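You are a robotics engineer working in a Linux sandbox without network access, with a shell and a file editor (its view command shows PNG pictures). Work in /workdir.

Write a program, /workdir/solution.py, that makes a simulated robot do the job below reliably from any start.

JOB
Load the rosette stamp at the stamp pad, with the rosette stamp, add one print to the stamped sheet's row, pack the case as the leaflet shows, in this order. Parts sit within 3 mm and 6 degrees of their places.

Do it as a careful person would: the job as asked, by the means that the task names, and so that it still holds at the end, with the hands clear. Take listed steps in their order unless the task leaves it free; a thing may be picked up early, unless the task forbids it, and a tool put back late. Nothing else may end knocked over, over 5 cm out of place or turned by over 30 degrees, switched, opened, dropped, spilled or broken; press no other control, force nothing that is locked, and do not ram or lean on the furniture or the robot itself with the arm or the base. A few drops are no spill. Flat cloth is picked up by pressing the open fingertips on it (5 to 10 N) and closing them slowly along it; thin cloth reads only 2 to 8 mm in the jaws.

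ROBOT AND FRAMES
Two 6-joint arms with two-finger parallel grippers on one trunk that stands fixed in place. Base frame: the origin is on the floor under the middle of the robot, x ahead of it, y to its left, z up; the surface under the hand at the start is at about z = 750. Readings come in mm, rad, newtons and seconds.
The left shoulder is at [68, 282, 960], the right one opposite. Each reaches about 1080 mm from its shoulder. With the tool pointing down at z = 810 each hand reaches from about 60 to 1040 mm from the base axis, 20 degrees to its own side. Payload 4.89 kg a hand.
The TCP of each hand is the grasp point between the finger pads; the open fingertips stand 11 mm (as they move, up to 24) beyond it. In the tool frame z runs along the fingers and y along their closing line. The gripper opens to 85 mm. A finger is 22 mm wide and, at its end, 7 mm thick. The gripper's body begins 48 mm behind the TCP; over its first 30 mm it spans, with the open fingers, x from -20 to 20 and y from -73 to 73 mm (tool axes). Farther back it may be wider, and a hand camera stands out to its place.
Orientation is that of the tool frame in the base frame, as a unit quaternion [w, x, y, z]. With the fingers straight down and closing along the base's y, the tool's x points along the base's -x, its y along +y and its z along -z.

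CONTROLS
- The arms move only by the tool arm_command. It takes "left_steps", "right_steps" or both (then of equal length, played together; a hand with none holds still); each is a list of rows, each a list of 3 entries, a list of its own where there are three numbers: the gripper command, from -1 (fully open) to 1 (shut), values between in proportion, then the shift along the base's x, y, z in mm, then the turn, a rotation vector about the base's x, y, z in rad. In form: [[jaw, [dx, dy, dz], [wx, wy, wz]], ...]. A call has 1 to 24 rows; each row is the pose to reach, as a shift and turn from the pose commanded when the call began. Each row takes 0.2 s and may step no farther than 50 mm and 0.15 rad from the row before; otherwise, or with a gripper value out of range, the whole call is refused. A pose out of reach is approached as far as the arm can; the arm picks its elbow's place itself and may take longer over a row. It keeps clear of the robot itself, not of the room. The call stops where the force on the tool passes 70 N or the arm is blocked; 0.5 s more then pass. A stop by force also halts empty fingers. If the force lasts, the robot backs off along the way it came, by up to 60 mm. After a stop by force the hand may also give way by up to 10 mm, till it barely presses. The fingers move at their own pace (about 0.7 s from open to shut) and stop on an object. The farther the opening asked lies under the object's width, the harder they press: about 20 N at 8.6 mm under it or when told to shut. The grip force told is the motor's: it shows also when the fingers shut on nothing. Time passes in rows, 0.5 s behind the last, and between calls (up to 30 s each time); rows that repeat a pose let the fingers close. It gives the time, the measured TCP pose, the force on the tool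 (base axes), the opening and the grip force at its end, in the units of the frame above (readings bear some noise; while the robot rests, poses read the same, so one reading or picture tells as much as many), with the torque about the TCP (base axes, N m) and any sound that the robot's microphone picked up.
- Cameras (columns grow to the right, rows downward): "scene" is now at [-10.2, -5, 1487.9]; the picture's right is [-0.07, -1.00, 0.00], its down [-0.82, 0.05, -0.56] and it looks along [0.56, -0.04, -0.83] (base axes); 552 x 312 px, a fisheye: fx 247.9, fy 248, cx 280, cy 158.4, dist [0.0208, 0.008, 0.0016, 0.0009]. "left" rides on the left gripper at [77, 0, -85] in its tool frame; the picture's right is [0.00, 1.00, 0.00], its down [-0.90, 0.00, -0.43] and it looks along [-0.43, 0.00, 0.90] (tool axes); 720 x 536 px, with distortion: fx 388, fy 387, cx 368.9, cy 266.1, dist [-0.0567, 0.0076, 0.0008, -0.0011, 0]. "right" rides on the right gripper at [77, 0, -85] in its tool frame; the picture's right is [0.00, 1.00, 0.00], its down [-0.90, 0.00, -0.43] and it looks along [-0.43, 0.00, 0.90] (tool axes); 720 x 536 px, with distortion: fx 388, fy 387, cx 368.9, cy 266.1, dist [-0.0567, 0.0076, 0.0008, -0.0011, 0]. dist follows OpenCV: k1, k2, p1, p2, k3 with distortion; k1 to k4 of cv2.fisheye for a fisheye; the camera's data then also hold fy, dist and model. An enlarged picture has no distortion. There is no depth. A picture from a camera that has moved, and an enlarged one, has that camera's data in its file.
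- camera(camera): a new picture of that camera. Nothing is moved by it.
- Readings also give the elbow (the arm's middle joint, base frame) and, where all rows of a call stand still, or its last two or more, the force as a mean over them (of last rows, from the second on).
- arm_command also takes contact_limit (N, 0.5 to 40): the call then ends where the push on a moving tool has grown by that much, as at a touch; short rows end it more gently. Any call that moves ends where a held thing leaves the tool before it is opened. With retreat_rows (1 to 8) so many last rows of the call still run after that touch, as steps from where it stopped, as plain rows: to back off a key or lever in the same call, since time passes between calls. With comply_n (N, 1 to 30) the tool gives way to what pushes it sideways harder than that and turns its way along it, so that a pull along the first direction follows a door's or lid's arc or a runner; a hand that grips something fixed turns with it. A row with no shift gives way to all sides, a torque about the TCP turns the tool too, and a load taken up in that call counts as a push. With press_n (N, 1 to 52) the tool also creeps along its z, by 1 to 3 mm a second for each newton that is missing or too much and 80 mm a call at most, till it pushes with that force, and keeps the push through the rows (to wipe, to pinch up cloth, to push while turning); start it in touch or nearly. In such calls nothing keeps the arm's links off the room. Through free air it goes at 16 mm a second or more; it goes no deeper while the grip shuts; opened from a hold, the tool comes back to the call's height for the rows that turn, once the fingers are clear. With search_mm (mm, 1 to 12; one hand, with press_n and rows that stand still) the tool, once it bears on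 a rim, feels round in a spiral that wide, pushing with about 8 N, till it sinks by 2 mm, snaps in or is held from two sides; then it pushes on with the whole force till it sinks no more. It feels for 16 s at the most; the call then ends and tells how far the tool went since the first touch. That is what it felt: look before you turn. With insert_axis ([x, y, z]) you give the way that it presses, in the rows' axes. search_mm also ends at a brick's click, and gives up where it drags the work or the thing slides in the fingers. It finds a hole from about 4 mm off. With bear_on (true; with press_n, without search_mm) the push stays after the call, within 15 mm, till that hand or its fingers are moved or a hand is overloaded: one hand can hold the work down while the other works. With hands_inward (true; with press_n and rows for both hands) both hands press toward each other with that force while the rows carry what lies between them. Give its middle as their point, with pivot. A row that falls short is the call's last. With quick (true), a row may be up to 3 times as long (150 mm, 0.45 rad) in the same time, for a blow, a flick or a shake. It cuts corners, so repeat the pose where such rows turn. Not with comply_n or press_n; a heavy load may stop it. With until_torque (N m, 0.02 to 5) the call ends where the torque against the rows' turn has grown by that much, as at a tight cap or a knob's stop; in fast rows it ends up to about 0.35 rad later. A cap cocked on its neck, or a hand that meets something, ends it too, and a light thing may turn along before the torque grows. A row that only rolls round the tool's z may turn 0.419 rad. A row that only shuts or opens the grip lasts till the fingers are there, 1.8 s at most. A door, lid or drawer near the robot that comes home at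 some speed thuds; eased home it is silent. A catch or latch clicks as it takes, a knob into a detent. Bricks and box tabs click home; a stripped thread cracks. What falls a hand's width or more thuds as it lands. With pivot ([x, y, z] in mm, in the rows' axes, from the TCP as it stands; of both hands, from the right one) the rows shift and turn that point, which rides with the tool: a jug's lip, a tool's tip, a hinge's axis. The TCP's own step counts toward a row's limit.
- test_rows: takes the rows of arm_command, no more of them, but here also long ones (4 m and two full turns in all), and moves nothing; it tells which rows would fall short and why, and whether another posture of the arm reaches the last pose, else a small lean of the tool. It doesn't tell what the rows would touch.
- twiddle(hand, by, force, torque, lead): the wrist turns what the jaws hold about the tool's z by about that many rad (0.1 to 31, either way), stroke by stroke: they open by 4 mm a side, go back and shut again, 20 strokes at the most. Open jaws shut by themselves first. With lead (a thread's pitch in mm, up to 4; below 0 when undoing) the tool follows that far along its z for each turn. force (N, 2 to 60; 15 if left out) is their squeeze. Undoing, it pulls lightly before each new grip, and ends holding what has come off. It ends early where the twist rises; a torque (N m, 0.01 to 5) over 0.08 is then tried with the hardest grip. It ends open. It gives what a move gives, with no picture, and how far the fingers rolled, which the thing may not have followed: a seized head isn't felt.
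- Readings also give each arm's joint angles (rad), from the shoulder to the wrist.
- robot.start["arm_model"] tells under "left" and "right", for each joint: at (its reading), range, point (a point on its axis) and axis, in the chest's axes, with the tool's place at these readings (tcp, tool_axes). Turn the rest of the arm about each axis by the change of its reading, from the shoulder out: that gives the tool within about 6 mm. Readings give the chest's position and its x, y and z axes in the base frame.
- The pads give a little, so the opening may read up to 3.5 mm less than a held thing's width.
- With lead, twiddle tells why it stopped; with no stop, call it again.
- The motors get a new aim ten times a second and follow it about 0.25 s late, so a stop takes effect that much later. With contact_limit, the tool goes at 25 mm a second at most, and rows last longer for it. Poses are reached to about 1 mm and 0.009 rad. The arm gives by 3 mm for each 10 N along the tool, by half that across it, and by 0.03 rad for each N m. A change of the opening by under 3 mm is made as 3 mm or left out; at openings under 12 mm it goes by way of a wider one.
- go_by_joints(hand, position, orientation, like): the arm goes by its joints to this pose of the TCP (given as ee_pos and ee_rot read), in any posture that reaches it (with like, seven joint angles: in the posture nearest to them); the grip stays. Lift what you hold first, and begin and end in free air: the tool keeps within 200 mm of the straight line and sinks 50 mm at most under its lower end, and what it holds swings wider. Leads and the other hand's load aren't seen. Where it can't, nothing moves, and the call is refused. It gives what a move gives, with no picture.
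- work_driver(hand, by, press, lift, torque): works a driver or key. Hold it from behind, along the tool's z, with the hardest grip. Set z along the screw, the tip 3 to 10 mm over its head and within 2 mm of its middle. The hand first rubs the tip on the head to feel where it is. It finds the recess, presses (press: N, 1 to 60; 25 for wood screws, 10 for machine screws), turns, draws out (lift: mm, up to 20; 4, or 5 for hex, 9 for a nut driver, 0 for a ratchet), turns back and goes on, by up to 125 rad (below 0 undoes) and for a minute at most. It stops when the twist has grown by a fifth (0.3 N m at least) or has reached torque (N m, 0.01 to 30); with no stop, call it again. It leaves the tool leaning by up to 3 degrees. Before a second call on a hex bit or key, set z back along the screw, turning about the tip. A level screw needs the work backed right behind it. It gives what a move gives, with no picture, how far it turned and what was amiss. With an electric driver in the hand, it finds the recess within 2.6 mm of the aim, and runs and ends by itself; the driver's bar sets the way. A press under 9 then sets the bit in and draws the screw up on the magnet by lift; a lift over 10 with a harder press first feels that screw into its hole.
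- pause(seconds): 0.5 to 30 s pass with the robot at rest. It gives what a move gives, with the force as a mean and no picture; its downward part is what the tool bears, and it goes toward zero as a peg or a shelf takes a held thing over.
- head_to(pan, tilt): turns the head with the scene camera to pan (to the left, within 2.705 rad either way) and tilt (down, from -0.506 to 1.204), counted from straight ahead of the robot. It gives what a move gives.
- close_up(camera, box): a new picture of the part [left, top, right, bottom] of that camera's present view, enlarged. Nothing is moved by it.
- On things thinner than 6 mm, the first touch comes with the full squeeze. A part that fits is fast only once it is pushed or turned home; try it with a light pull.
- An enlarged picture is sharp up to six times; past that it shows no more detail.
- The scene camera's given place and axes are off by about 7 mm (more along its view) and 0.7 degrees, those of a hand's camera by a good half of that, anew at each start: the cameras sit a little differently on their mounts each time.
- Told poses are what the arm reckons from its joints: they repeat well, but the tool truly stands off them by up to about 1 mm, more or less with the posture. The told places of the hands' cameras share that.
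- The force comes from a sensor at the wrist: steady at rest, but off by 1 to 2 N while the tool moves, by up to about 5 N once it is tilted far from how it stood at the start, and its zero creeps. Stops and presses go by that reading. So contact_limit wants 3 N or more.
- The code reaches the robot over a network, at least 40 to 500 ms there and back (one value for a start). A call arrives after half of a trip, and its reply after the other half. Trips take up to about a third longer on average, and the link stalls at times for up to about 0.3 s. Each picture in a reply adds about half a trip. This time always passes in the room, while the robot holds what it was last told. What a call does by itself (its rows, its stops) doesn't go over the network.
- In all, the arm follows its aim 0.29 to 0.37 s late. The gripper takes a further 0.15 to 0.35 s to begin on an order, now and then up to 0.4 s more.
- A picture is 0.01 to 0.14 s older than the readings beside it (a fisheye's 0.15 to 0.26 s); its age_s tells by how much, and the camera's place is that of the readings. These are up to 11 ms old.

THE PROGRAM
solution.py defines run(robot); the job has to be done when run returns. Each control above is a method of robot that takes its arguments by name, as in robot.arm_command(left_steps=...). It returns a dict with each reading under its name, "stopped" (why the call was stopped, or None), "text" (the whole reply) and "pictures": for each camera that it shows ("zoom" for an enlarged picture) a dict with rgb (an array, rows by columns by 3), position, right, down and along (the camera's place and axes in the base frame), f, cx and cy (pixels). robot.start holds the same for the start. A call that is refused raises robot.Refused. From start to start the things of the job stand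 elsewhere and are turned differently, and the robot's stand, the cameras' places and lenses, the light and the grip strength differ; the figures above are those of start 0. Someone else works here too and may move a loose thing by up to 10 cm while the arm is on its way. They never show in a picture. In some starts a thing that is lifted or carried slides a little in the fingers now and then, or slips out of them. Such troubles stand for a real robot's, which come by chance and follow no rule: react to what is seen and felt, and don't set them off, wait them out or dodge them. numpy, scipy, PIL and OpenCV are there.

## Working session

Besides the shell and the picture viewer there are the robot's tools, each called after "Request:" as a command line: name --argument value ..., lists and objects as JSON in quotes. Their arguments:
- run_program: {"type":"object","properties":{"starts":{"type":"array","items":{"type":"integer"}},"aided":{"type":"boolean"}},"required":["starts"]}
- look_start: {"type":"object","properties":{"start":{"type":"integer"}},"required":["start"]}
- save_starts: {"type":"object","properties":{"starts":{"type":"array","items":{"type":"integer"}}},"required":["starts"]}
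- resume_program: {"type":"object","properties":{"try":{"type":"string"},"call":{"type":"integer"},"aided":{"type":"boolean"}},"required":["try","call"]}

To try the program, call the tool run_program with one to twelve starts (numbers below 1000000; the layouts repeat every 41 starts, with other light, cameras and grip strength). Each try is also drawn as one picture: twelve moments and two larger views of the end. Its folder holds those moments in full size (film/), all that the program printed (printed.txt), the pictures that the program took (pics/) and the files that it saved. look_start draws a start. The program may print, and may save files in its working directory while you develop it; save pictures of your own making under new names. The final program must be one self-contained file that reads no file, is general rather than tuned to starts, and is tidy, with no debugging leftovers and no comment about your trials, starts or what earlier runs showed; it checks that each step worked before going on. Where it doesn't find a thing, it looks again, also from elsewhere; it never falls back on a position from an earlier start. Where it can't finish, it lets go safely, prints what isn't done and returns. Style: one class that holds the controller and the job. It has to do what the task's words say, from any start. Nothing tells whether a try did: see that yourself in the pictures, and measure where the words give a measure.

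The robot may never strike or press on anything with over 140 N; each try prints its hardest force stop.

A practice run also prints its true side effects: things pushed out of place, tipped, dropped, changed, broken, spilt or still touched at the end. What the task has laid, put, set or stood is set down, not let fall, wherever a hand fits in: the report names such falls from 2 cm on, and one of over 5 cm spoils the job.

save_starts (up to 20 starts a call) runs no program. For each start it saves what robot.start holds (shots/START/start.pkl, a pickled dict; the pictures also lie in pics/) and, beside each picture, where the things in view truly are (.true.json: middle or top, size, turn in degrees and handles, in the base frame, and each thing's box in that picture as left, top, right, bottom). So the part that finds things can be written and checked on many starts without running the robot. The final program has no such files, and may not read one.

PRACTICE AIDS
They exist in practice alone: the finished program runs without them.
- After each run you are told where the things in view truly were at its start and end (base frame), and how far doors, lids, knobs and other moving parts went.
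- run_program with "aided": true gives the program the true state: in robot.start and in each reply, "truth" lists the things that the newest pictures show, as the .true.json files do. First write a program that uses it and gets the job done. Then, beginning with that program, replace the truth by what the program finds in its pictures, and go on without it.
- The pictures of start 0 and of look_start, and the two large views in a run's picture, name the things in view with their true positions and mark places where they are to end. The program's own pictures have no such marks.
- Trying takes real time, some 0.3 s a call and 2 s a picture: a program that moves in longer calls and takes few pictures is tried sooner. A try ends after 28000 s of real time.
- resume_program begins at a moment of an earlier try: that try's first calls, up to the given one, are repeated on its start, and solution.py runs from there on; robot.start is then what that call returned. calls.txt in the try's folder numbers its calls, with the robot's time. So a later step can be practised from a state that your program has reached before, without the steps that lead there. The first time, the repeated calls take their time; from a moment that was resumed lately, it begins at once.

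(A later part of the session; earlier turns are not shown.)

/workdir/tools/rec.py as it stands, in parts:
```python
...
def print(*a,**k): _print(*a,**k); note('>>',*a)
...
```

View /tmp/m.png

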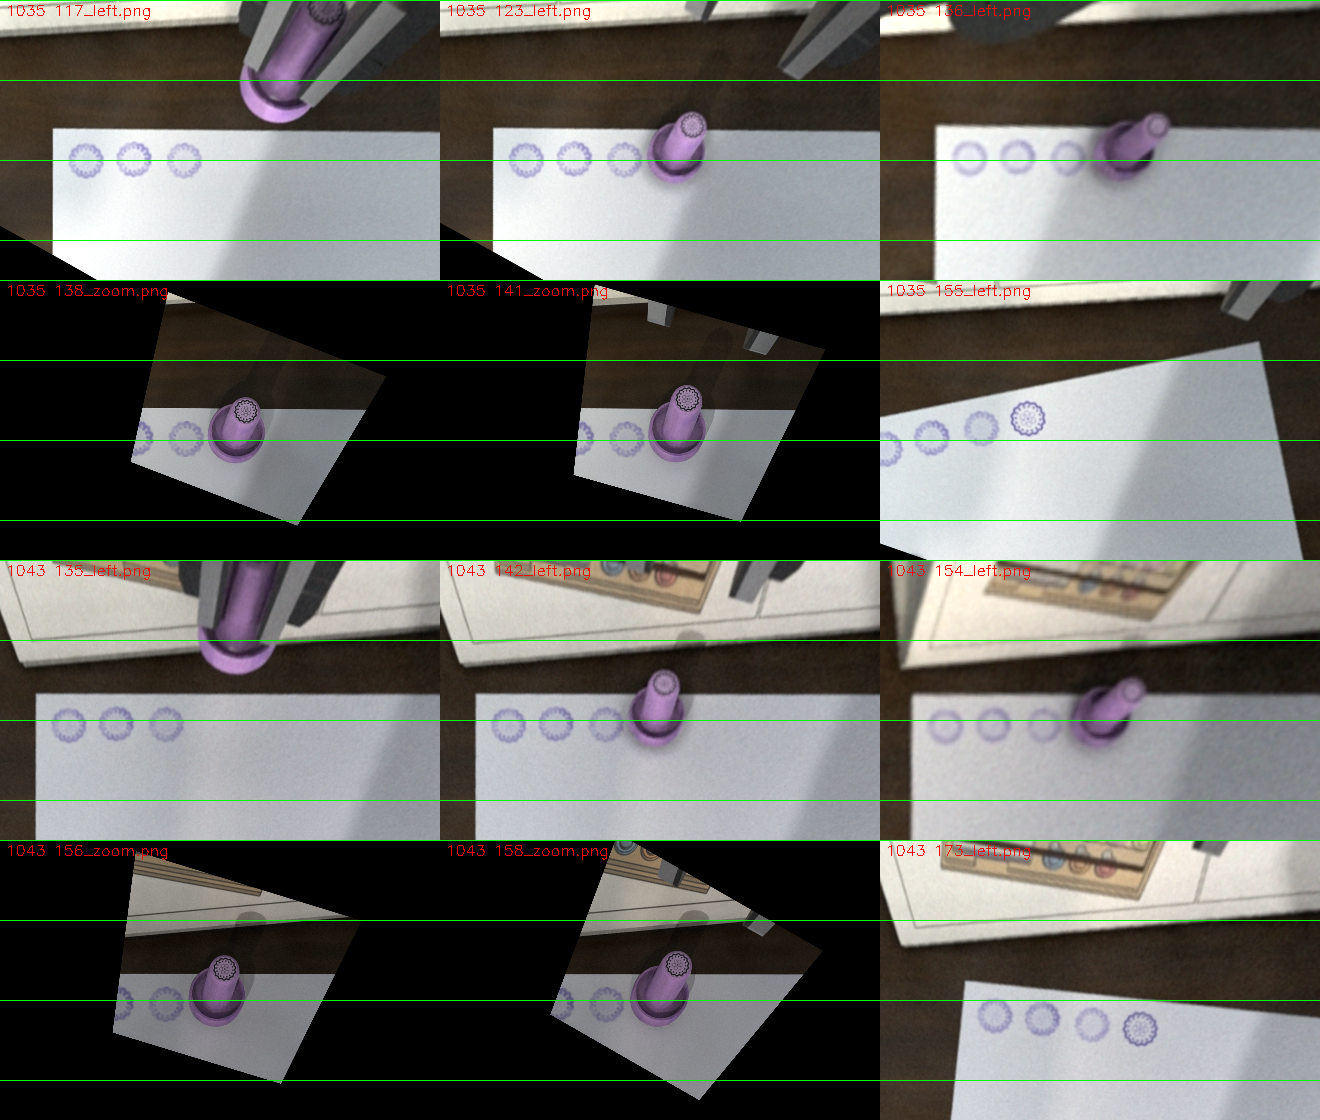

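```bash
cd /workdir; cat src/d_controller.py
```

```text
# ---------------------------------------------------------------- the controller and the job

# How far a fit expects a thing to be shifted along and turned about x, y and z.
STANDING = np.array([5, 5, 0.7, 0.002, 0.002, 0.1])
ASKEW = np.array([5, 5, 5, 0.1, 0.1, 0.1])
ROUGHLY = np.array([15, 15, 15, 0.01, 0.01, 0.3])
IN_JAWS = np.array([2, 1, 2, 0.01, 0.05, 0.02])
SHIFTED = np.array([5, 5, 10, 0, 0, 0])
TIPPED = np.array([0, 0, 0, 0.1, 0.1, 0])
GOOD_FIT = {**dict.fromkeys(SHAPES, 0.65), "pad": 0.55, "hood": 0.5}
BEST_FIT = {**dict.fromkeys(SHAPES, 0.91), "hood": 0.74}
OVERVIEW, WORK_WIDTH = 390, 960
PAPER_GAP = 1.2
TRIES = 10


class Setback(Exception):
    """A step has not worked, and may be tried again."""


class StampJob:
    """Controls both arms and their cameras, and does the job."""

    def __init__(self, robot):
        self.robot = robot
        self.state = dict(robot.start)
        self.jaws = dict.fromkeys(SIDE, JAWS)
        self.held = dict.fromkeys(SIDE)
        self.optics = {hand: np.zeros(7) for hand in SIDE}
        self.gains = dict.fromkeys(SIDE, 1.0)
        self.lens = {hand: self.as_view(hand, robot.start["pictures"][hand]) for hand in SIDE}
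        self.gains = {hand: white_balance(self.lens[hand]) for hand in SIDE}
        self.resting = dict.fromkeys(SIDE, False)
        self.at, self.first_at = {}, {}
        self.packed = set()
        self.misses = []
        self.print_place = None
        self.pressed = False
        self.steps_done = 0

    # ------------------------------------------------------------ moving

    def tool(self, hand):
        w, x, y, z = self.state[f"{hand}_ee_rot"]
        matrix = pose(*self.state[f"{hand}_ee_pos"])
        matrix[:3, :3] = Rotation.from_quat([x, y, z, w]).as_matrix()
        return matrix

    def free_hands(self):
        return [hand for hand in SIDE if not self.held[hand]]

    def opening(self, hand):
        return self.state[f"{hand}_opening"]

    def lift_force(self, hand):
        return self.state[f"{hand}_ft_force"][2]

    def play(self, hand, poses, **options):
        """Send poses as rows; false if the arm was stopped on the way or fell short."""
        origin = self.tool(hand)
        jaw = 1 - 2 * self.jaws[hand] / JAWS
        for first in range(0, len(poses), 24):
            part = poses[first:first + 24]
            rows = [[jaw, (step[:3, 3] - origin[:3, 3]).tolist(),
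                     Rotation.from_matrix(step[:3, :3] @ origin[:3, :3].T).as_rotvec().tolist()] for step in part]
            self.state.update(self.robot.arm_command(**{f"{hand}_steps": rows}, **options))
            self.check_holds()
            if self.state["stopped"] or np.linalg.norm((self.tool(hand) - part[-1])[:3, 3]) > 12:
                return False
            origin = part[-1]
        return True

    def check_holds(self):
        """Notice when a held thing has left the fingers."""
        for hand, load in self.held.items():
            if load and self.opening(hand) < load.model.width - 4:
                self.held[hand] = None
                self.at[load.name] = levelled(self.tool(hand) @ load.pose, DESK)
                raise Setback(f"the {load.name} slipped out of the fingers")

    def line(self, hand, start, end, stride):
        """Poses on a straight line, turning the way round that the wrist allows."""
        def numbers(tool):
            yaw, pitch, roll = Rotation.from_matrix((tool @ DOWNWARD)[:3, :3]).as_euler("ZYX")
            bearing = posture(hand, tool)[0]
            return np.r_[tool[:3, 3], bearing + wrap(yaw - bearing), pitch, roll]

        first = numbers(start)
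        change = numbers(end) - first
        count = int(max(np.linalg.norm(change[:3]) / stride, np.linalg.norm(change[3:]) / 0.11)) + 1
        return [pose(*(first + change * (k + 1) / count)) @ DOWNWARD for k in range(count)]

    def path(self, hand, waypoints, stride):
        poses = [self.tool(hand)]
        for waypoint in waypoints:
            poses += self.line(hand, poses[-1], waypoint, stride)
        return poses[1:]

    def move(self, hand, *waypoints, stride=40.0):
        """Move through free air."""
        self.play(hand, self.path(hand, waypoints, stride))
        if self.state["stopped"]:
            raise Setback(f"the {hand} arm was stopped: {self.state['stopped']}")

    def feel(self, hand, *waypoints, stride, limit):
        """Move until the tool touches something; true if it did not get to the end."""
        return not self.play(hand, self.path(hand, waypoints, stride), contact_limit=limit)

    def set_jaws(self, hand, opening):
        self.jaws[hand] = opening
        self.play(hand, [self.tool(hand)])

    def travel(self, hand, target, height=TRAVEL_HEIGHT):
        """Go to a pose at no less than a height on the way, with the other hand out of the way."""
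        self.rest("left" if hand == "right" else "right")
        self.resting[hand] = False
        self.cross(hand, target, height)

    def cross(self, hand, target, height):
        up, over = (raised(end, max(0.0, height - end[2, 3])) for end in (self.tool(hand), target))
        self.move(hand, up, up, over, over, target, stride=30.0 if self.held[hand] else 45.0)

    def rest(self, hand):
        if self.held[hand]:
            self.put_back(hand)
        if not self.resting[hand]:
            self.jaws[hand] = JAWS
            self.cross(hand, hand_pose(*RESTS[hand]), TRAVEL_HEIGHT)
            self.resting[hand] = True

    # ------------------------------------------------------------ looking

    def as_view(self, hand, picture):
        """A picture with its camera, and a mask of the part that the gripper leaves clear."""
        tool = self.tool(hand)
        told = pose(*transform(tool, CAMERA_PLACE))
        axes = np.array([picture[axis] for axis in ("right", "down", "along")]).T
        told[:3, :3] = Rotation.from_matrix(axes).as_matrix()
        view = corrected(Record(rgb=picture["rgb"].astype(np.float32) * self.gains[hand], tool=tool, told=told,
                                told_focal=np.array([picture["f"], picture.get("fy", picture["f"])]),
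                                centre=np.array([picture["cx"], picture["cy"]]),
                                distortion=picture.get("dist", np.zeros(5))), self.optics[hand])
        view.clear = np.zeros(view.rgb.shape[:2], np.float32)
        view.clear[4:-4, 4:-4] = 1
        for part in gripper(self.opening(hand)):
            hull = cv2.convexHull(np.clip(project(view, transform(tool, part.corners)), -9000, 9000).astype(np.int32))
            cv2.fillConvexPoly(view.clear, hull, 0)
            cv2.polylines(view.clear, [hull], True, 0, int(view.focal[0] / 55))
        return view

    def look(self, hand):
        self.state.update(self.robot.camera(camera=hand))
        return self.as_view(hand, self.state["pictures"][hand])

    def look_close(self, hand, point, radius):
        """An enlarged picture of what lies within a radius of a point."""
        lens = corrected(self.lens[hand], self.optics[hand])
        lens.camera = self.tool(hand) @ inverse(lens.tool) @ lens.camera
        size = np.array(lens.rgb.shape[1::-1])
        reach = radius * lens.focal[1] / np.linalg.norm(point - lens.camera[:3, 3])
        half = size / size[1] * np.clip(reach, 44, size[1] / 2)
        middle = np.clip(project(lens, point), half, size - half)
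        self.state.update(self.robot.close_up(camera=hand, box=[int(k) for k in np.r_[middle - half, middle + half]]))
        return self.as_view(hand, self.state["pictures"]["zoom"])

    def look_at(self, hand, name, where):
        """A picture of a thing, enlarged unless the thing is big."""
        model = SHAPES[name]
        if model.radius > 100:
            return self.look(hand)
        return self.look_close(hand, transform(where, [0, 0, model.height / 2]), max(model.radius + 8, 34))

    def face(self, hand, point, distance, turn=0.0, lean=-0.1):
        """Bring the camera over a point, tipped toward the shoulder as far as reach and room demand."""
        bearing = posture(hand, hand_pose(*point))[0]
        tool = hand_pose(0, 0, 0, bearing + turn, lean)
        tool[:3, 3] = -tool[:3, :3] @ (distance * SIGHT + CAMERA_PLACE)
        for tip in np.arange(0, 1.0, 0.05):
            target = pose(*point, bearing, -tip) @ pose(yaw=-bearing) @ tool
            room = clearance(transform(target, hand_points(JAWS)), self.obstacles(None))
            if posture(hand, target)[1] < EASY_STRETCH and room > 15:
                break
        self.travel(hand, target)

    def others(self, name):
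        """All things but one, standing or held, as (shape, pose)."""
        things = [(SHAPES[other], where) for other, where in self.at.items() if other != name]
        return things + [(load.model, self.tool(hand) @ load.pose)
                         for hand, load in self.held.items() if load and load.name != name]

    def fit(self, view, name, guess, spread, reach, frame=None):
        """Fit a thing's shape to a picture in which other things hide parts of it. The case counts as
        a little lower, so that what barely stands out of it is not taken as hidden."""
        screens = [(model, raised(where, -2.0 * (model is SHAPES["case"]))) for model, where in self.others(name)
                   if model is not SHAPES[name] or apart(where, guess) > 20]
        if name == "case" and self.packed and apart(self.at["case"], guess) > 4:
            screens += [(SHAPES[part], guess @ PLACES[part]) for part in self.packed]
        outline = STAMP_AND_DIE if name in COLOURS and toppled(guess) else SHAPES[name]
        return fit_shape(view, outline, guess, spread, np.geomspace(reach, 0.6, 5), screens, frame)

    def best_fit(self, view, name, starts, spread, reaches, frame=None):
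        """The best of the fits from several starts; a later one has to be clearly better."""
        best = starts[0], 0.0
        for start, reach in product(starts, reaches):
            where, quality = self.fit(view, name, start, spread, reach, frame)
            if quality > best[1] + 0.04:
                best = where, quality
            if best[1] > BEST_FIT[name]:
                break
        return best

    def support(self, view, name, where, quality):
        """How many points of a thing's outline bear a fit out."""
        return quality * len(model_edges(view, SHAPES[name], where, self.others(name))[0])

    def calibrate(self, hand):
        """Work out how a hand's camera sits on its mount, from views of the case from several sides."""
        self.glimpse(hand, "case")
        case, views = levelled(self.at["case"], DESK), []
        for turn, lean in ((-1.1, 0.0), (0.0, 0.45), (1.1, 0.0)):
            self.face(hand, case[:3, 3], 240, turn, lean)
            views.append(self.look(hand))

        def errors(values):
            return np.concatenate([misfit(seen, corrected(seen.view, values[:7]), case @ offset(values[7:]))
                                   for seen in edges])

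        values, spread = np.zeros(13), np.array([5, 5, 7, 0.01, 0.01, 0.01, 0.01, 10, 10, 0.3, 0, 0, 0.05])
        for scope in np.geomspace(10, 1.2, 7):
            edges = [seen_edges(corrected(view, values[:7]), SHAPES["case"], case @ offset(values[7:]),
                                self.others("case"), scope) for view in views]
            if None in edges:
                raise Setback("the case is out of sight")
            weight = np.concatenate([seen.weight for seen in edges])
            values = solve(errors, weight, values, spread, scope / 2)
        borne_out = weight * (np.abs(errors(values)) < 0.6)
        if min(map(np.mean, np.split(borne_out, np.cumsum([len(seen.weight) for seen in edges[:-1]])))) < 0.7:
            raise Setback("the views of the case do not agree")
        self.optics[hand], self.at["case"] = values[:7], case @ offset(values[7:])
```

```bash
cd /workdir && cat src/e_finding.py; cat tools/dev.py tools/build.sh; sed -n 118,135p runs/039_start1043/calls.txt | tr '\n' ';'
```

```text
    # ------------------------------------------------------------ finding things

    def note(self, name, where):
        """Record a thing's pose; what is packed goes along with the case."""
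        for other in self.packed if name == "case" else ():
            self.at[other] = where @ inverse(self.at["case"]) @ self.at[other]
        self.at[name] = unspun(where) if toppled(where) else where
        self.first_at.setdefault(name, where)

    def over_case(self, points):
        """Whether any of some points lies over the case."""
        return clearance(level(points[:, :2], DESK + 2), [(SHAPES["case"], self.at["case"])]) < 0

    def footings(self, name, where):
        """The heights at which a thing may stand at a place."""
        if name in PLACES and self.over_case(where[None, :3, 3]):
            return [DESK + PLACES[name][2, 3], DESK + DECK]
        return [DESK + 2, DESK] if name == "lid" else [DESK]

    def measure(self, view, name, guess):
        """A thing's pose near a guess, level on its footing unless the picture says otherwise, and its fit."""
        fits = [(*self.fit(view, name, levelled(guess, z), STANDING, 7), z) for z in self.footings(name, guess)]
        where, quality, _ = max(fits, key=lambda found: found[1] - 0.1 * abs(found[0][2, 3] - found[2]))
        if quality < 0.93 and name not in ("case", "sheet"):
            axes = [(0, 0), *polar([0.13] * 4), *polar([0.28] * 8), *polar([0.45] * 8)]
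            starts = [raised(start, max(0.0, DESK - transform(start, SHAPES[name].corners)[:, 2].min()))
                      for start in tipped(where, where @ pose(z=12), axes)]
            askew, gain = self.best_fit(view, name, starts, ASKEW, [7])
            if gain > quality + (0.2 if name == "hood" or tilt(askew) < 0.06 else 0.06):
                return askew, gain
        return where, quality

    def measure_stamp(self, view, name, guess, radius):
        """A stamp's pose, if it shows within a radius of a guess: its label tells its place, its outline its tilt."""
        def outline_fit(label):
            return self.fit(view, name, label @ inverse(TOP), TIPPED, 2.0, label)

        for label in label_places(view, guess @ TOP, radius):
            where, quality = None, 0.5
            for start in tipped(label, label, [(0, 0), *polar([0.2] * 6)]):
                fitted, share = outline_fit(fit_shape(view, PLAIN_RING, start, SHIFTED, (1.0, 0.7, 0.5))[0])
                if share > quality + 0.05:
                    where, quality = fitted, share
                if quality > 0.93:
                    break
            if where is not None:
                score, label = read_emblem(view, fit_shape(view, PLAIN_RING, where @ TOP, SHIFTED, (0.7, 0.5))[0], name)
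                if score > 0.85:
                    exact = fit_shape(view, LABELS[name], label, SHIFTED + TIPPED, (0.4, 0.3, 0.2))[0]
                    return outline_fit(pose(*(exact - label)[:3, 3]) @ label)[0]
        return None

    def standing_stamp(self, view, name, guess, radius):
        """Measure a stamp that is not held and record its pose; false if it does not show near the guess."""
        where = self.measure_stamp(view, name, guess, radius)
        if where is not None:
            top = where @ TOP
            self.note(name, where if tilt(where) > 0.1 else levelled(top, top[2, 3] - STAMP_HEIGHT))
        return where is not None

    def fallen_stamp(self, view, name, guess):
        """Measure a stamp that leans or lies on its side and record its pose; false if none shows near the guess."""
        fits = [self.fit(view, name, middle @ pose(z=z, yaw=turn) @ stance, ASKEW, 5, raised(middle, z + 12))
                for z in (0, DECK, HOOD_ROOF)
                for middle in colour_places(view, COLOURS[name], guess[:3, 3], 40, z + 14)[:1]
                for turn, stance in product(turns(16), FALLEN)]
        fits = [self.fit(view, name, where, ASKEW, 3, where @ pose(z=12)) for where, quality in fits if quality > 0.55]
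        fits = [(where, quality) for where, quality in fits
                if self.support(view, name, where, quality) > 45
                and -4 < clearance(transform(where, STAMP_AND_DIE.corners), self.obstacles(name)) < 9]
        for where, quality in sorted(fits, key=lambda found: -found[1])[:3]:
            if toppled(where) and quality > 0.85:
                self.note(name, where)
                return True
            if not toppled(where) and self.standing_stamp(view, name, where, 6):
                return True
        return False

    def still_there(self, view, name):
        """Measure a thing anew near its known pose; false if it is no longer there."""
        known = self.at[name]
        if name in WELLS and not toppled(known):
            return self.standing_stamp(view, name, known, 4)
        flat = tilt(known) < 0.04
        if flat:
            known = levelled(known, min(self.footings(name, known), key=lambda z: abs(z - known[2, 3])))
        where, quality = self.best_fit(view, name, [known], STANDING if flat else ASKEW, (2.5, 4))
        if quality > GOOD_FIT[name] and apart(where, known) < 4:
            self.note(name, where)
            return True
        return False

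    def confirm(self, hand, name):
        """Look at a thing from where the hand is; false if it is no longer where it was."""
        return self.still_there(self.look_at(hand, name, self.at[name]), name)

    def search(self, hand, name):
        """Yield guesses at a thing's pose, each with its picture: round where it was last seen, round its
        part of the desk, and on all sides of that. No place is offered more than twice."""
        points = [self.at[name][:2, 3]] if name in self.at else []
        points += list(np.array([(0, 0), (0, 200), (-200, 0), (0, -200)]) + ZONES[name])
        offered = []
        if not self.held[hand]:
            self.jaws[hand] = JAWS
        for number, (x, y) in enumerate(points):
            point = np.array([x, y, DESK])
            self.face(hand, point, OVERVIEW, 0.6 * (number % 2))
            view = self.look(hand)
            for guess in self.guesses(view, name, point):
                if sum(apart(guess, other) < 25 for other in offered) < 2:
                    offered.append(guess)
                    yield view, guess

    def glimpse(self, hand, name):
        """Get a big thing's rough pose, for which the camera need not be calibrated."""
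        for view, guess in self.search(hand, name):
            where, quality = self.fit(view, name, guess, ROUGHLY, 8)
            if quality > 0.6:
                return self.note(name, where)
        raise Setback(f"the {name} is nowhere to be seen")

    def find(self, hand, name):
        """Look for a thing, from elsewhere too, until its pose is known; gives the picture that shows it."""
        examine = self.examine_stamp if name in COLOURS else self.examine
        known = [(None, self.at[name])] if name in self.at else []
        for (_, guess), turn in zip(chain(known, self.search(hand, name)), cycle((0.0, -0.5, 0.5))):
            view = examine(hand, name, guess, turn)
            if view:
                return view
        raise Setback(f"the {name} is nowhere to be seen")

    def guesses(self, view, name, point):
        """The likeliest poses of a thing in a wide picture of what lies round a point."""
        if name in COLOURS:
            places = colour_places(view, COLOURS[name], point, 260)
            places.sort(key=lambda where: clearance(raised(where, 6)[None, :3, 3], self.others(name)) < 6)
        elif name == "hood":
            knobs = colour_places(view, WOOD, point, 260, height=50)[:3]
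            places = [where for knob in knobs for where in sketch_places(view, SHAPES[name], knob[:3, 3], 3)[:1]]
        else:
            places = sketch_places(view, SHAPES[name], point, 200)
        return [where for where in places if not self.off_limits(view, where)][:3]

    def off_limits(self, view, where):
        """Whether what shows at a place is on or behind the leaflet, or far aside among the desk's other tools."""
        if "leaflet" not in self.at:
            return False
        eye, point = transform(inverse(self.at["leaflet"]), [view.camera[:3, 3], raised(where, 14)[:3, 3]])
        return (abs(where[1, 3] - self.at["sheet"][1, 3]) > WORK_WIDTH / 2 or point[1] > 130
                or pierces(SHAPES["leaflet"].parts[0], eye, point[None], 0.0)[0])

    def examine(self, hand, name, guess, turn):
        """Measure a box-like thing from close by; gives the picture if it is near the guess."""
        middle = np.r_[guess[:2, 3], DESK + 10]
        across = wrap(heading(guess) + np.pi / 2 - posture(hand, hand_pose(*middle))[0], np.pi)
        distance = OVERVIEW if name == "sheet" else 150 + 0.8 * SHAPES[name].radius
        self.face(hand, middle, distance, np.clip(across, -0.8, 0.8) + turn, -0.26 if name == "hood" else -0.1)
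        view = self.look_at(hand, name, guess)
        starts = [guess]
        if name in ("pad", "lid"):
            starts.append(guess @ pose(y=-6 * (name == "lid"), yaw=np.pi))
            if name in self.at:
                starts = [max(starts, key=lambda start: np.cos(heading(start) - heading(self.at[name])))]
        where, quality = max((self.measure(view, name, start) for start in starts), key=lambda found: found[1])
        if quality > GOOD_FIT[name]:
            self.note(name, where)
            return view
        return None

    def examine_stamp(self, hand, name, guess, turn):
        """Measure and read the stamp near a guess from close by; gives the picture if it is the one asked for."""
        self.face(hand, np.r_[guess[:2, 3], DESK + 4], 185, turn)
        view = self.look_at(hand, name, levelled(guess, DESK + 4))
        twins = sorted((other for other in WELLS if COLOURS[other] == COLOURS[name]), key=lambda other: other != name)
        for height, twin in product((4, 19, 34), twins):
            if self.standing_stamp(view, twin, levelled(guess, DESK + height), 20):
                return view if twin == name else None
        return view if self.fallen_stamp(view, name, guess) else None

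    def note_stamps(self, hand, names):
        """Note roughly where some stamps stand, so that the fingers keep clear of them."""
        point = np.r_[ZONES[names[0]], DESK]
        self.face(hand, point, OVERVIEW)
        view = self.look(hand)
        for name in names:
            for where in self.guesses(view, name, point)[:1]:
                self.at[name] = where

    def bare_spots(self, hand, middle, radius):
        """The places round a point that have bare desk within a radius, the nearest first. The floor beyond
        the desk's edge is as dark as the desk, but not brown."""
        self.face(hand, middle, 340)
        grain = 4.0
        image, shown = rectify(self.look(hand), pose(*middle), 240, grain)
        seen = tones(image)
        brown = shown & (seen[..., 1] > tones(DESK_COLOUR)[1] - 0.16)
        if not brown.any():
            return []
        contrast = seen - np.median(seen[brown], axis=0)
        bare = brown & (contrast[..., 0] < 0.55) & (np.linalg.norm(contrast[..., 1:], axis=-1) < 0.3)
        bare = cv2.copyMakeBorder(cv2.medianBlur(bare.astype(np.uint8), 3)[1:-1, 1:-1], *[1] * 4, cv2.BORDER_CONSTANT)
        room = cv2.distanceTransform(bare, cv2.DIST_L2, 5) * grain
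        shifts = np.argwhere(room > radius)[:, ::-1] * grain - 240
        return [middle[:2] + shift for shift in sorted(shifts, key=np.linalg.norm)]

    def free_spot(self, name, wish):
        """A free spot of the desk for a thing, if possible near a point given in the sheet's frame."""
        hand = self.holder(name) or self.nearer_hand(name)
        radius = max(SHAPES[name].radius, 35) + 25
        for point in (wish, FRONT_LEFT, MIDDLE):
            for x, y in self.bare_spots(hand, transform(self.at["sheet"], [*point, 0]), radius):
                if clearance(level(circle(radius - 20, x, y), DESK + 5), self.others(None)) >= 20:
                    return pose(x, y, DESK)
        raise Setback("there is no free spot on the desk")

    def prints(self, place):
        """The middles of the prints that show near a place on the sheet, in the sheet's frame."""
        self.face("left", (self.at["sheet"] @ place)[:3, 3], 220)
        if not self.confirm("left", "sheet"):
            self.find("left", "sheet")
            raise Setback("the sheet has been moved")
        centre, grain = self.at["sheet"] @ place, 0.5
        image, shown = rectify(self.look_close("left", centre[:3, 3], 58), centre, 75, grain)
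        outline = transform(inverse(place), level(rectangle(207, 294), 0))[:, :2]
        paper = shown & (painted([([outline], 1)], 75, grain, 0) > 0.99)
        if not paper.any():
            return []
        ink = tones(image)[..., 2]
        ink = np.where(paper, ink - np.median(ink[paper]), 0)
        pattern = painted([([circle(PRINT)], 1), ([circle(0.65 * PRINT)], 0.3)], PRINT + 3, grain, 0)
        score = match(ink, pattern, np.ones_like(pattern), [0.0])[0]
        depth = cv2.matchTemplate(ink, (pattern - pattern.mean()) / pattern.var() / pattern.size, cv2.TM_CCORR)
        score[depth < 0.02] = 0
        return [transform(place, [*(cells * grain), 0])[:2] for value, cells, _ in peaks(score, 8, 30) if value > 0.5]
# dev.py [run call [patch]] : build the traced program, optionally resuming with the snapshot after that call
import sys,glob,pickle,os,py_compile
a=sys.argv[1:]; blob=None; patch='{}'
if a:
    log,X=pickle.load(open(f'/workdir/runs/{a[0]}/log.pkl','rb')); blob=X[int(a[1])+1]; patch=a[2] if len(a)>2 else '{}'
s=''.join(open(f).read() for f in sorted(glob.glob('/workdir/src/*.py'))+['/workdir/tools/rec.py'])
s+=f"RESUME={blob!r}\nPATCH={patch}\nMAXGUESS={os.environ.get('G',3)}\nMAXSET={os.environ.get('S',3)}\n"+open('/workdir/tools/'+os.environ.get('TAIL','all.py')).read()
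open('/workdir/solution.py','w').write(s); py_compile.compile('/workdir/solution.py',doraise=True)
#!/bin/bash
cd /workdir
if [ -n "$1" ]; then cat src/*.py tools/rec.py tools/$1 > solution.py; else cat src/*.py > solution.py; fi
python3 -m py_compile solution.py && wc -l solution.py
118 251.9 s arm_command;119 253.4 s arm_command;120 254.8 s arm_command;121 256.1 s arm_command;122 257.6 s arm_command;123 260.6 s arm_command;124 263.7 s arm_command;125 263.8 s camera;126 267.0 s arm_command;127 267.2 s close_up;128 270.4 s arm_command;129 270.6 s close_up;130 274.7 s arm_command;131 276.3 s arm_command;132 278.7 s arm_command;133 282.2 s arm_command;134 282.4 s close_up;135 285.5 s arm_command;
```

```bash
cd /workdir && cp solution.py /tmp/solution_v4.py && cat > /tmp/exp.py <<'E'
import numpy as np
MODE = "@MODE@"
def run(robot):
    def show(tag, r):
        print(tag, round(r["time"], 2), np.round(r["left_ee_pos"], 2), "F", np.round(r["left_ft_force"], 2), "M", np.round(r["left_moment"], 3), "open", r["left_opening"], r.get("stopped"))
    def truth(tag):
        r = robot.camera(camera="left")
        t = r.get("truth")
        if isinstance(t, dict):
            t = sum((v if isinstance(v, list) else [v] for v in t.values()), [])
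        for k in t:
            if "sheet" in str(k.get("name", k)) or "rosette" in str(k.get("name", k)):
                print("   ", tag, {a: b for a, b in k.items() if a not in ("box", "size", "handles")})
    show("start", robot.start)
    print(robot.start["left_ee_rot"])
    Z = [0, 0, 0]
    op = 1 - 2 * 23.5 / 85
    truth("before")
    if MODE == "asis":
        show("closed", robot.arm_command(left_steps=[[1, Z, Z]]))
        truth("closed")
    elif MODE == "creep":
        rows = [[op if k < 1 else 1, [0, 0, 0.5 * (k + 1)], Z] for k in range(7)]
        show("closed", robot.arm_command(left_steps=rows))
        truth("closed")
    show("lifted", robot.arm_command(left_steps=[[1, [0, 0, z], Z] for z in (4, 8, 12, 16, 21, 26, 30, 34)]))
    truth("lifted")
E
sed 's/@MODE@/asis/' /tmp/exp.py > solution.py; grep -n "width" src/b_models.py | head; grep -n "camera\|close_up" runs/039_start1043/calls.txt | sed -n 36,62p | tr '\n' ';'
```

```text
86:    of its edge points, its sketch from above, its solid parts and, if it is handled, its grips and width."""
94:def pinch(width, x, z, yaw, lean=0.0):
96:    return hand_pose(x, 0, z + 11 * abs(np.sin(lean)), yaw, lean) @ pose(z=-fingertip(width))
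122:                 [mark(felt, 12.6, DARKER, rectangle(90, 60, y=-7))], width=60, grips=grips)
133:    return shape([(parts, BRIGHTER)], 1.5, [(rectangle(91, 57, y=-3), WHITE)], width=63, grips=grips)
144:    return shape(bodies, 2.0, sketch, parts=parts, width=22, grips=grips)
171:    return shape([(parts, ANY)], 1.0, width=13.3, grips=grips)
91:91 201.3 s close_up;93:93 204.5 s close_up;98:98 217.4 s close_up;99:99 217.8 s close_up;108:108 235.1 s camera;109:109 235.5 s close_up;114:114 244.6 s camera;115:115 245.0 s close_up;125:125 263.8 s camera;127:127 267.2 s close_up;129:129 270.6 s close_up;134:134 282.4 s close_up;140:140 294.1 s close_up;142:142 298.1 s camera;144:144 301.3 s camera;146:146 305.0 s camera;148:148 309.8 s camera;150:150 312.8 s camera;151:151 313.2 s close_up;153:153 317.2 s close_up;155:155 321.4 s close_up;160:160 333.4 s camera;161:161 333.8 s close_up;167:167 349.3 s close_up;169:169 355.2 s close_up;172:172 363.1 s camera;173:173 363.6 s close_up;
```

Request:
resume_program --try "039_start1035" --call 114 --aided true

```text
start 1035: the program ran to its end; ended at 253 s after 5 calls; force stops 0; side effects: lilac stamp is still touched; picture: runs/040_start1035/film.png
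truly, at the start (base frame, mm): rosette stamp middle [854.0, 97.0, 763.0], turned -129.0 degrees; stamp pad middle [834.0, 232.0, 757.0], turned -91.0 degrees; stamped sheet middle [722.0, -40.0, 750.0], its own corners [[574.0, 65.0, 750.0], [573.0, -145.0, 750.0], [870.0, -146.0, 750.0], [871.0, 64.0, 750.0]], 100% lying open; stamp case middle [517.0, -308.0, 756.0], turned -101.0 degrees; stamp pad lid middle [833.0, 232.0, 758.0], turned -91.0 degrees; star stamp middle [747.0, 91.0, 763.0], turned -51.0 degrees; sun stamp middle [824.0, -254.0, 767.0], turned -97.0 degrees; moon stamp middle [827.0, -296.0, 767.0], turned -68.0 degrees; flower stamp middle [784.0, -210.0, 767.0], turned -61.0 degrees; arrow stamp middle [781.0, -296.0, 767.0], turned -78.0 degrees; clear hood middle [666.0, -309.0, 778.0], turned -99.0 degrees; invoice middle [655.0, -525.0, 750.0], its own corners [[546.0, -457.0, 750.0], [554.0, -604.0, 750.0], [764.0, -593.0, 750.0], [756.0, -446.0, 750.0]], 100% lying open; drop stamp middle [784.0, -340.0, 767.0], turned -112.0 degrees; tick stamp middle [827.0, -341.0, 767.0], turned -91.0 degrees; leaf stamp middle [779.0, -258.0, 767.0], turned -64.0 degrees; phrase stamp middle [680.0, -685.0, 794.0], turned -95.0 degrees
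truly, at the end (base frame, mm): rosette stamp middle [856.0, -25.0, 798.0], turned -151.0 degrees; stamp pad middle [488.0, -8.0, 757.0], turned -31.0 degrees; stamped sheet middle [722.0, -40.0, 750.0], its own corners [[574.0, 65.0, 750.0], [573.0, -145.0, 750.0], [870.0, -146.0, 750.0], [871.0, 64.0, 750.0]], 100% lying open; stamp case middle [517.0, -308.0, 756.0], turned -101.0 degrees; stamp pad lid middle [489.0, 142.0, 756.0], turned -32.0 degrees; heart stamp middle [827.0, -208.0, 767.0], turned -61.0 degrees; clear hood middle [666.0, -309.0, 778.0], turned -99.0 degrees; leaflet middle [1019.0, -30.0, 883.0], turned -86.0 degrees; picture stamp tray middle [805.0, -275.0, 756.0], turned -90.0 degrees; rocker blotter middle [580.0, -715.0, 778.0], turned -84.0 degrees; phrase stamp middle [680.0, -685.0, 794.0], turned -95.0 degrees
truly, parts that move: red ink pad lid turns from 0 (shut) to 125 (open) degrees: -0 at the start, -0 to -0 on the way, -0 at the end
start 247.9 [849.1 -23.2 788.6] F [-0.7  0.9  1.2] M [-0.06 -0.07 -0.08] open 22.1 None
[0.127, 0.13, 0.983, -0.016]
    before {'name': 'rosette stamp', 'centre': [856.0, -26.0, 764.0], 'yaw': -150.0, 'tilt': 0, 'foot_top_z': [750.0, 777.0]}
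    before {'name': 'stamped sheet', 'centre': [722.0, -40.0, 750.0], 'corners': [[870.0, -146.0, 750.0], [871.0, 64.0, 750.0], [574.0, 65.0, 750.0], [573.0, -145.0, 750.0]], 'top_z': 750.0, 'own_corners': [[574.0, 65.0, 750.0], [573.0, -145.0, 750.0], [870.0, -146.0, 750.0], [871.0, 64.0, 750.0]], 'lies_open': 1.0}
closed 249.8 [849.1 -23.3 788.7] F [-0.9  1.1  1.1] M [-0.1  -0.09 -0.09] open 12.8 None
    closed {'name': 'rosette stamp', 'centre': [856.0, -25.0, 764.0], 'yaw': -151.0, 'tilt': 1, 'foot_top_z': [750.0, 778.0]}
    closed {'name': 'stamped sheet', 'centre': [722.0, -40.0, 750.0], 'corners': [[870.0, -146.0, 750.0], [871.0, 64.0, 750.0], [574.0, 65.0, 750.0], [573.0, -145.0, 750.0]], 'top_z': 750.0, 'own_corners': [[574.0, 65.0, 750.0], [573.0, -145.0, 750.0], [870.0, -146.0, 750.0], [871.0, 64.0, 750.0]], 'lies_open': 1.0}
lifted 252.6 [849.2 -22.8 823.1] F [-0.4  0.7  0.5] M [-0.06 -0.07 -0.07] open 12.8 None
    lifted {'name': 'rosette stamp', 'centre': [856.0, -25.0, 798.0], 'yaw': -151.0, 'tilt': 1, 'foot_top_z': [784.0, 812.0]}
    lifted {'name': 'stamped sheet', 'centre': [722.0, -40.0, 750.0], 'corners': [[870.0, -146.0, 750.0], [871.0, 64.0, 750.0], [574.0, 65.0, 750.0], [573.0, -145.0, 750.0]], 'top_z': 750.0, 'own_corners': [[574.0, 65.0, 750.0], [573.0, -145.0, 750.0], [870.0, -146.0, 750.0], [871.0, 64.0, 750.0]], 'lies_open': 1.0}
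```

```bash
cd /workdir && cat > solution.py <<'E'
import numpy as np
def run(robot):
    r = robot.start
    print(round(r["time"], 2), np.round(r["left_ee_pos"], 2), "F", np.round(r["left_ft_force"], 2), "open", r["left_opening"])
    for cam in ("left", "scene"):
        for k in robot.camera(camera=cam)["truth"]:
            if "sheet" in k["name"] or "rosette" in k["name"]:
                print("   ", cam, k["name"], k["centre"], k.get("own_corners"), k.get("tilt"))
E
```

```text
(no output)
```

Request:
resume_program --try "039_start1035" --call 116 --aided true

```text
start 1035: the program ran to its end; ended at 253 s after 2 calls; force stops 0; side effects: lilac stamp is still touched; picture: runs/041_start1035/film.png
truly, at the start (base frame, mm): rosette stamp middle [854.0, 97.0, 763.0], turned -129.0 degrees; stamp pad middle [834.0, 232.0, 757.0], turned -91.0 degrees; stamped sheet middle [722.0, -40.0, 750.0], its own corners [[574.0, 65.0, 750.0], [573.0, -145.0, 750.0], [870.0, -146.0, 750.0], [871.0, 64.0, 750.0]], 100% lying open; stamp case middle [517.0, -308.0, 756.0], turned -101.0 degrees; stamp pad lid middle [833.0, 232.0, 758.0], turned -91.0 degrees; star stamp middle [747.0, 91.0, 763.0], turned -51.0 degrees; sun stamp middle [824.0, -254.0, 767.0], turned -97.0 degrees; moon stamp middle [827.0, -296.0, 767.0], turned -68.0 degrees; flower stamp middle [784.0, -210.0, 767.0], turned -61.0 degrees; arrow stamp middle [781.0, -296.0, 767.0], turned -78.0 degrees; clear hood middle [666.0, -309.0, 778.0], turned -99.0 degrees; invoice middle [655.0, -525.0, 750.0], its own corners [[546.0, -457.0, 750.0], [554.0, -604.0, 750.0], [764.0, -593.0, 750.0], [756.0, -446.0, 750.0]], 100% lying open; drop stamp middle [784.0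, -340.0, 767.0], turned -112.0 degrees; tick stamp middle [827.0, -341.0, 767.0], turned -91.0 degrees; leaf stamp middle [779.0, -258.0, 767.0], turned -64.0 degrees; phrase stamp middle [680.0, -685.0, 794.0], turned -95.0 degrees
truly, at the end (base frame, mm): rosette stamp middle [856.0, -25.0, 798.0], turned -151.0 degrees; stamp pad middle [488.0, -8.0, 757.0], turned -31.0 degrees; stamped sheet middle [738.0, -25.0, 750.0], its own corners [[572.0, 48.0, 750.0], [614.0, -158.0, 750.0], [905.0, -98.0, 750.0], [862.0, 108.0, 750.0]], 100% lying open; stamp case middle [517.0, -308.0, 756.0], turned -101.0 degrees; stamp pad lid middle [489.0, 142.0, 756.0], turned -32.0 degrees; heart stamp middle [827.0, -208.0, 767.0], turned -61.0 degrees; clear hood middle [666.0, -309.0, 778.0], turned -99.0 degrees; leaflet middle [1019.0, -30.0, 883.0], turned -86.0 degrees; picture stamp tray middle [805.0, -275.0, 756.0], turned -90.0 degrees; rocker blotter middle [580.0, -715.0, 778.0], turned -84.0 degrees; phrase stamp middle [680.0, -685.0, 794.0], turned -95.0 degrees
251.9 [849.1 -23.2 822.7] F [-0.5  1.1  0.5] open 12.8
    left rosette stamp [856.0, -25.0, 798.0] None 2
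    left stamped sheet [738.0, -25.0, 750.0] [[572.0, 48.0, 750.0], [614.0, -158.0, 750.0], [905.0, -98.0, 750.0], [862.0, 108.0, 750.0]] None
    scene rosette stamp [856.0, -25.0, 798.0] None 2
    scene stamped sheet [738.0, -25.0, 750.0] [[572.0, 48.0, 750.0], [614.0, -158.0, 750.0], [905.0, -98.0, 750.0], [862.0, 108.0, 750.0]] None
```

Request:
resume_program --try "039_start1035" --call 115 --aided true

```text
start 1035: the program ran to its end; ended at 250 s after 2 calls; force stops 0; side effects: lilac stamp is still touched; picture: runs/042_start1035/film.png
truly, at the start (base frame, mm): rosette stamp middle [854.0, 97.0, 763.0], turned -129.0 degrees; stamp pad middle [834.0, 232.0, 757.0], turned -91.0 degrees; stamped sheet middle [722.0, -40.0, 750.0], its own corners [[574.0, 65.0, 750.0], [573.0, -145.0, 750.0], [870.0, -146.0, 750.0], [871.0, 64.0, 750.0]], 100% lying open; stamp case middle [517.0, -308.0, 756.0], turned -101.0 degrees; stamp pad lid middle [833.0, 232.0, 758.0], turned -91.0 degrees; star stamp middle [747.0, 91.0, 763.0], turned -51.0 degrees; sun stamp middle [824.0, -254.0, 767.0], turned -97.0 degrees; moon stamp middle [827.0, -296.0, 767.0], turned -68.0 degrees; flower stamp middle [784.0, -210.0, 767.0], turned -61.0 degrees; arrow stamp middle [781.0, -296.0, 767.0], turned -78.0 degrees; clear hood middle [666.0, -309.0, 778.0], turned -99.0 degrees; invoice middle [655.0, -525.0, 750.0], its own corners [[546.0, -457.0, 750.0], [554.0, -604.0, 750.0], [764.0, -593.0, 750.0], [756.0, -446.0, 750.0]], 100% lying open; drop stamp middle [784.0, -340.0, 767.0], turned -112.0 degrees; tick stamp middle [827.0, -341.0, 767.0], turned -91.0 degrees; leaf stamp middle [779.0, -258.0, 767.0], turned -64.0 degrees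; phrase stamp middle [680.0, -685.0, 794.0], turned -95.0 degrees
truly, at the end (base frame, mm): rosette stamp middle [856.0, -25.0, 764.0], turned -151.0 degrees; stamp pad middle [488.0, -8.0, 757.0], turned -31.0 degrees; stamped sheet middle [742.0, -23.0, 750.0], its own corners [[572.0, 39.0, 750.0], [627.0, -163.0, 750.0], [913.0, -85.0, 750.0], [858.0, 118.0, 750.0]], 100% lying open; stamp case middle [517.0, -308.0, 756.0], turned -101.0 degrees; stamp pad lid middle [489.0, 142.0, 756.0], turned -32.0 degrees; clear hood middle [666.0, -309.0, 778.0], turned -99.0 degrees; leaflet middle [1019.0, -30.0, 883.0], turned -86.0 degrees; picture stamp tray middle [805.0, -275.0, 756.0], turned -90.0 degrees; rocker blotter middle [580.0, -715.0, 778.0], turned -84.0 degrees; phrase stamp middle [680.0, -685.0, 794.0], turned -95.0 degrees
249.4 [849.1 -23.3 788.8] F [-0.8  0.8  1.4] open 12.8
    left rosette stamp [856.0, -25.0, 764.0] None 2
    left stamped sheet [734.0, -27.0, 750.0] [[572.0, 55.0, 750.0], [603.0, -153.0, 750.0], [897.0, -108.0, 750.0], [866.0, 99.0, 750.0]] None
    scene rosette stamp [856.0, -25.0, 764.0] None 2
    scene stamped sheet [739.0, -25.0, 750.0] [[571.0, 46.0, 750.0], [616.0, -159.0, 750.0], [906.0, -95.0, 750.0], [862.0, 110.0, 750.0]] None
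```

```bash
cd /workdir && cat > solution.py <<'E'
import numpy as np
def run(robot):
    rng = np.random.default_rng(1)
    Z = [0, 0, 0]
    op = 1 - 2 * 22.3 / 85
    S = dict(robot.start)
    def cmd(rows):
        S.update(robot.arm_command(left_steps=rows))
    def go(jaw, d, n):
        cmd([[jaw, (np.array(d) * min(1, (k + 1) / n)).tolist(), Z] for k in range(n + 1)])
    def truth():
        t = {k["name"]: k for k in robot.close_up(camera="left", box=[0, 0, 720, 536])["truth"]}
        return t["rosette stamp"], np.array(t["stamped sheet"]["own_corners"])[:, :2]
    go(1, [-110, 0, 0], 6)
    stamp, sheet = truth()
    for k in range(30):
        mode = k % 3
        go(1, [0, 0, 752.0 - stamp["foot_top_z"][0]], 8)
        cmd([[op, Z, Z]])
        off = rng.normal(0, 0.35, 2)
        go(op, [*off, 788.7 - S["left_ee_pos"][2]], 2)
        if mode == 0:
            cmd([[1, Z, Z]])
        else:
            cmd([[1, [0, 0, (0.6, 1.0)[mode - 1] * (j + 1)], Z] for j in range(6)])
        z, w = S["left_ee_pos"][2], S["left_opening"]
        go(1, [0, 0, 16], 4)
        stamp, new = truth()
        print(k, "mode", mode, "off", off.round(2), "z", z, "open", w, "hold", round(S["left_ee_pos"][2] - stamp["foot_top_z"][0], 1), "tilt", stamp["tilt"], "sheet moved", np.linalg.norm(new - sheet, axis=1).max().round(), new.mean(0))
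        sheet = new
E
```

```text
(no output)
```

Request:
resume_program --try "039_start1035" --call 116 --aided true

```text
start 1035: the program ran to its end; ended at 553 s after 182 calls; force stops 0; side effects: lilac stamp is still touched; picture: runs/043_start1035/film.png
truly, at the start (base frame, mm): rosette stamp middle [854.0, 97.0, 763.0], turned -129.0 degrees; stamp pad middle [834.0, 232.0, 757.0], turned -91.0 degrees; stamped sheet middle [722.0, -40.0, 750.0], its own corners [[574.0, 65.0, 750.0], [573.0, -145.0, 750.0], [870.0, -146.0, 750.0], [871.0, 64.0, 750.0]], 100% lying open; stamp case middle [517.0, -308.0, 756.0], turned -101.0 degrees; stamp pad lid middle [833.0, 232.0, 758.0], turned -91.0 degrees; star stamp middle [747.0, 91.0, 763.0], turned -51.0 degrees; sun stamp middle [824.0, -254.0, 767.0], turned -97.0 degrees; moon stamp middle [827.0, -296.0, 767.0], turned -68.0 degrees; flower stamp middle [784.0, -210.0, 767.0], turned -61.0 degrees; arrow stamp middle [781.0, -296.0, 767.0], turned -78.0 degrees; clear hood middle [666.0, -309.0, 778.0], turned -99.0 degrees; invoice middle [655.0, -525.0, 750.0], its own corners [[546.0, -457.0, 750.0], [554.0, -604.0, 750.0], [764.0, -593.0, 750.0], [756.0, -446.0, 750.0]], 100% lying open; drop stamp middle [784.0, -340.0, 767.0], turned -112.0 degrees; tick stamp middle [827.0, -341.0, 767.0], turned -91.0 degrees; leaf stamp middle [779.0, -258.0, 767.0], turned -64.0 degrees; phrase stamp middle [680.0, -685.0, 794.0], turned -95.0 degrees
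truly, at the end (base frame, mm): rosette stamp middle [747.0, -27.0, 785.0], turned -150.0 degrees; stamp pad middle [488.0, -8.0, 757.0], turned -31.0 degrees; stamped sheet middle [725.0, -73.0, 750.0], its own corners [[578.0, 34.0, 750.0], [575.0, -176.0, 750.0], [872.0, -180.0, 750.0], [875.0, 30.0, 750.0]], 100% lying open; stamp case middle [517.0, -308.0, 756.0], turned -101.0 degrees; stamp pad lid middle [489.0, 142.0, 756.0], turned -32.0 degrees; star stamp middle [746.0, 93.0, 763.0], turned -57.0 degrees; heart stamp middle [827.0, -208.0, 767.0], turned -61.0 degrees; sun stamp middle [824.0, -254.0, 767.0], turned -97.0 degrees; moon stamp middle [827.0, -296.0, 767.0], turned -68.0 degrees; flower stamp middle [784.0, -210.0, 767.0], turned -61.0 degrees; clear hood middle [666.0, -309.0, 778.0], turned -99.0 degrees; leaf stamp middle [779.0, -258.0, 767.0], turned -64.0 degrees; picture stamp tray middle [805.0, -275.0, 756.0], turned -90.0 degrees; leaflet middle [1019.0, -30.0, 883.0], turned -86.0 degrees; rocker blotter middle [580.0, -715.0, 778.0], turned -84.0 degrees; phrase stamp middle [680.0, -685.0, 794.0], turned -95.0 degrees
 sheet moved 0.0 [738. -25.]
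3 mode 0 off [-0.19  0.2 ] z 788.4 open 12.8 hold 38.8 tilt 1 sheet moved 0.0 [738. -25.]
4 mode 1 off [0.13 0.1 ] z 792.3 open 12.8 hold 38.4 tilt 0 sheet moved 0.0 [738. -25.]
5 mode 2 off [0.01 0.19] z 794.8 open 12.8 hold 38.9 tilt 0 sheet moved 0.0 [738. -25.]
6 mode 0 off [-0.26 -0.06] z 789.0 open 12.8 hold 38.1 tilt 0 sheet moved 0.0 [738. -25.]
7 mode 1 off [-0.17  0.21] z 791.6 open 12.8 hold 38.8 tilt 0 sheet moved 0.0 [738. -25.]
8 mode 2 off [ 0.01 -0.1 ] z 794.7 open 12.8 hold 40.5 tilt 0 sheet moved 0.0 [738. -25.]
9 mode 0 off [-0.27 -0.09] z 788.9 open 12.8 hold 38.6 tilt 0 sheet moved 0.0 [738. -25.]
10 mode 1 off [ 0.  -0.1] z 792.4 open 12.8 hold 39.6 tilt 0 sheet moved 0.0 [738. -25.]
11 mode 2 off [0.45 0.35] z 795.0 open 12.8 hold 38.8 tilt 0 sheet moved 0.0 [738. -25.]
12 mode 0 off [-0.95 -0.66] z 788.7 open 12.8 hold 38.6 tilt 2 sheet moved 84.0 [725.  -71.5]
13 mode 1 off [-0.06 -0.15] z 792.2 open 12.8 hold 39.3 tilt 1 sheet moved 0.0 [725.  -71.5]
14 mode 2 off [0.07 0.08] z 794.7 open 12.8 hold 38.5 tilt 1 sheet moved 0.0 [725.  -71.5]
15 mode 0 off [ 0.74 -0.39] z 789.5 open 12.8 hold 39.0 tilt 2 sheet moved 1.0 [725.5 -72. ]
16 mode 1 off [-0.13  0.71] z 792.3 open 12.8 hold 39.2 tilt 1 sheet moved 1.0 [725.5 -71.5]
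17 mode 2 off [0.23 0.23] z 794.2 open 12.8 hold 38.1 tilt 0 sheet moved 0.0 [725.5 -71.5]
18 mode 0 off [-0.18 -0.58] z 788.1 open 12.8 hold 38.1 tilt 0 sheet moved 0.0 [725.5 -71.5]
19 mode 1 off [0.06 0.04] z 791.6 open 12.8 hold 38.9 tilt 1 sheet moved 0.0 [725.5 -71.5]
20 mode 2 off [-0.43 -0.24] z 794.7 open 12.8 hold 38.8 tilt 1 sheet moved 0.0 [725.5 -71.5]
21 mode 0 off [-0.03 -0.33] z 789.1 open 12.8 hold 39.0 tilt 1 sheet moved 0.0 [725.5 -71.5]
22 mode 1 off [-0.03  0.03] z 792.1 open 12.8 hold 39.4 tilt 1 sheet moved 0.0 [725.5 -71.5]
23 mode 2 off [ 0.01 -0.18] z 794.5 open 12.8 hold 38.6 tilt 2 sheet moved 1.0 [725.5 -72. ]
24 mode 0 off [0.21 0.31] z 788.5 open 12.8 hold 39.0 tilt 1 sheet moved 1.0 [725.5  -71.75]
25 mode 1 off [ 0.11 -0.29] z 792.9 open 12.8 hold 38.7 tilt 1 sheet moved 0.0 [725.5  -71.75]
26 mode 2 off [ 0.26 -0.18] z 794.3 open 12.8 hold 39.4 tilt 1 sheet moved 0.0 [725.5  -71.75]
27 mode 0 off [ 0.31 -0.38] z 788.3 open 12.8 hold 54.8 tilt 0 sheet moved 4.0 [725. -73.]
28 mode 1 off [ 0.32 -0.01] z 791.9 open 12.8 hold 38.2 tilt 1 sheet moved 0.0 [725. -73.]
29 mode 2 off [-0.44 -0.11] z 795.1 open 12.8 hold 39.6 tilt 0 sheet moved 0.0 [725. -73.]
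```

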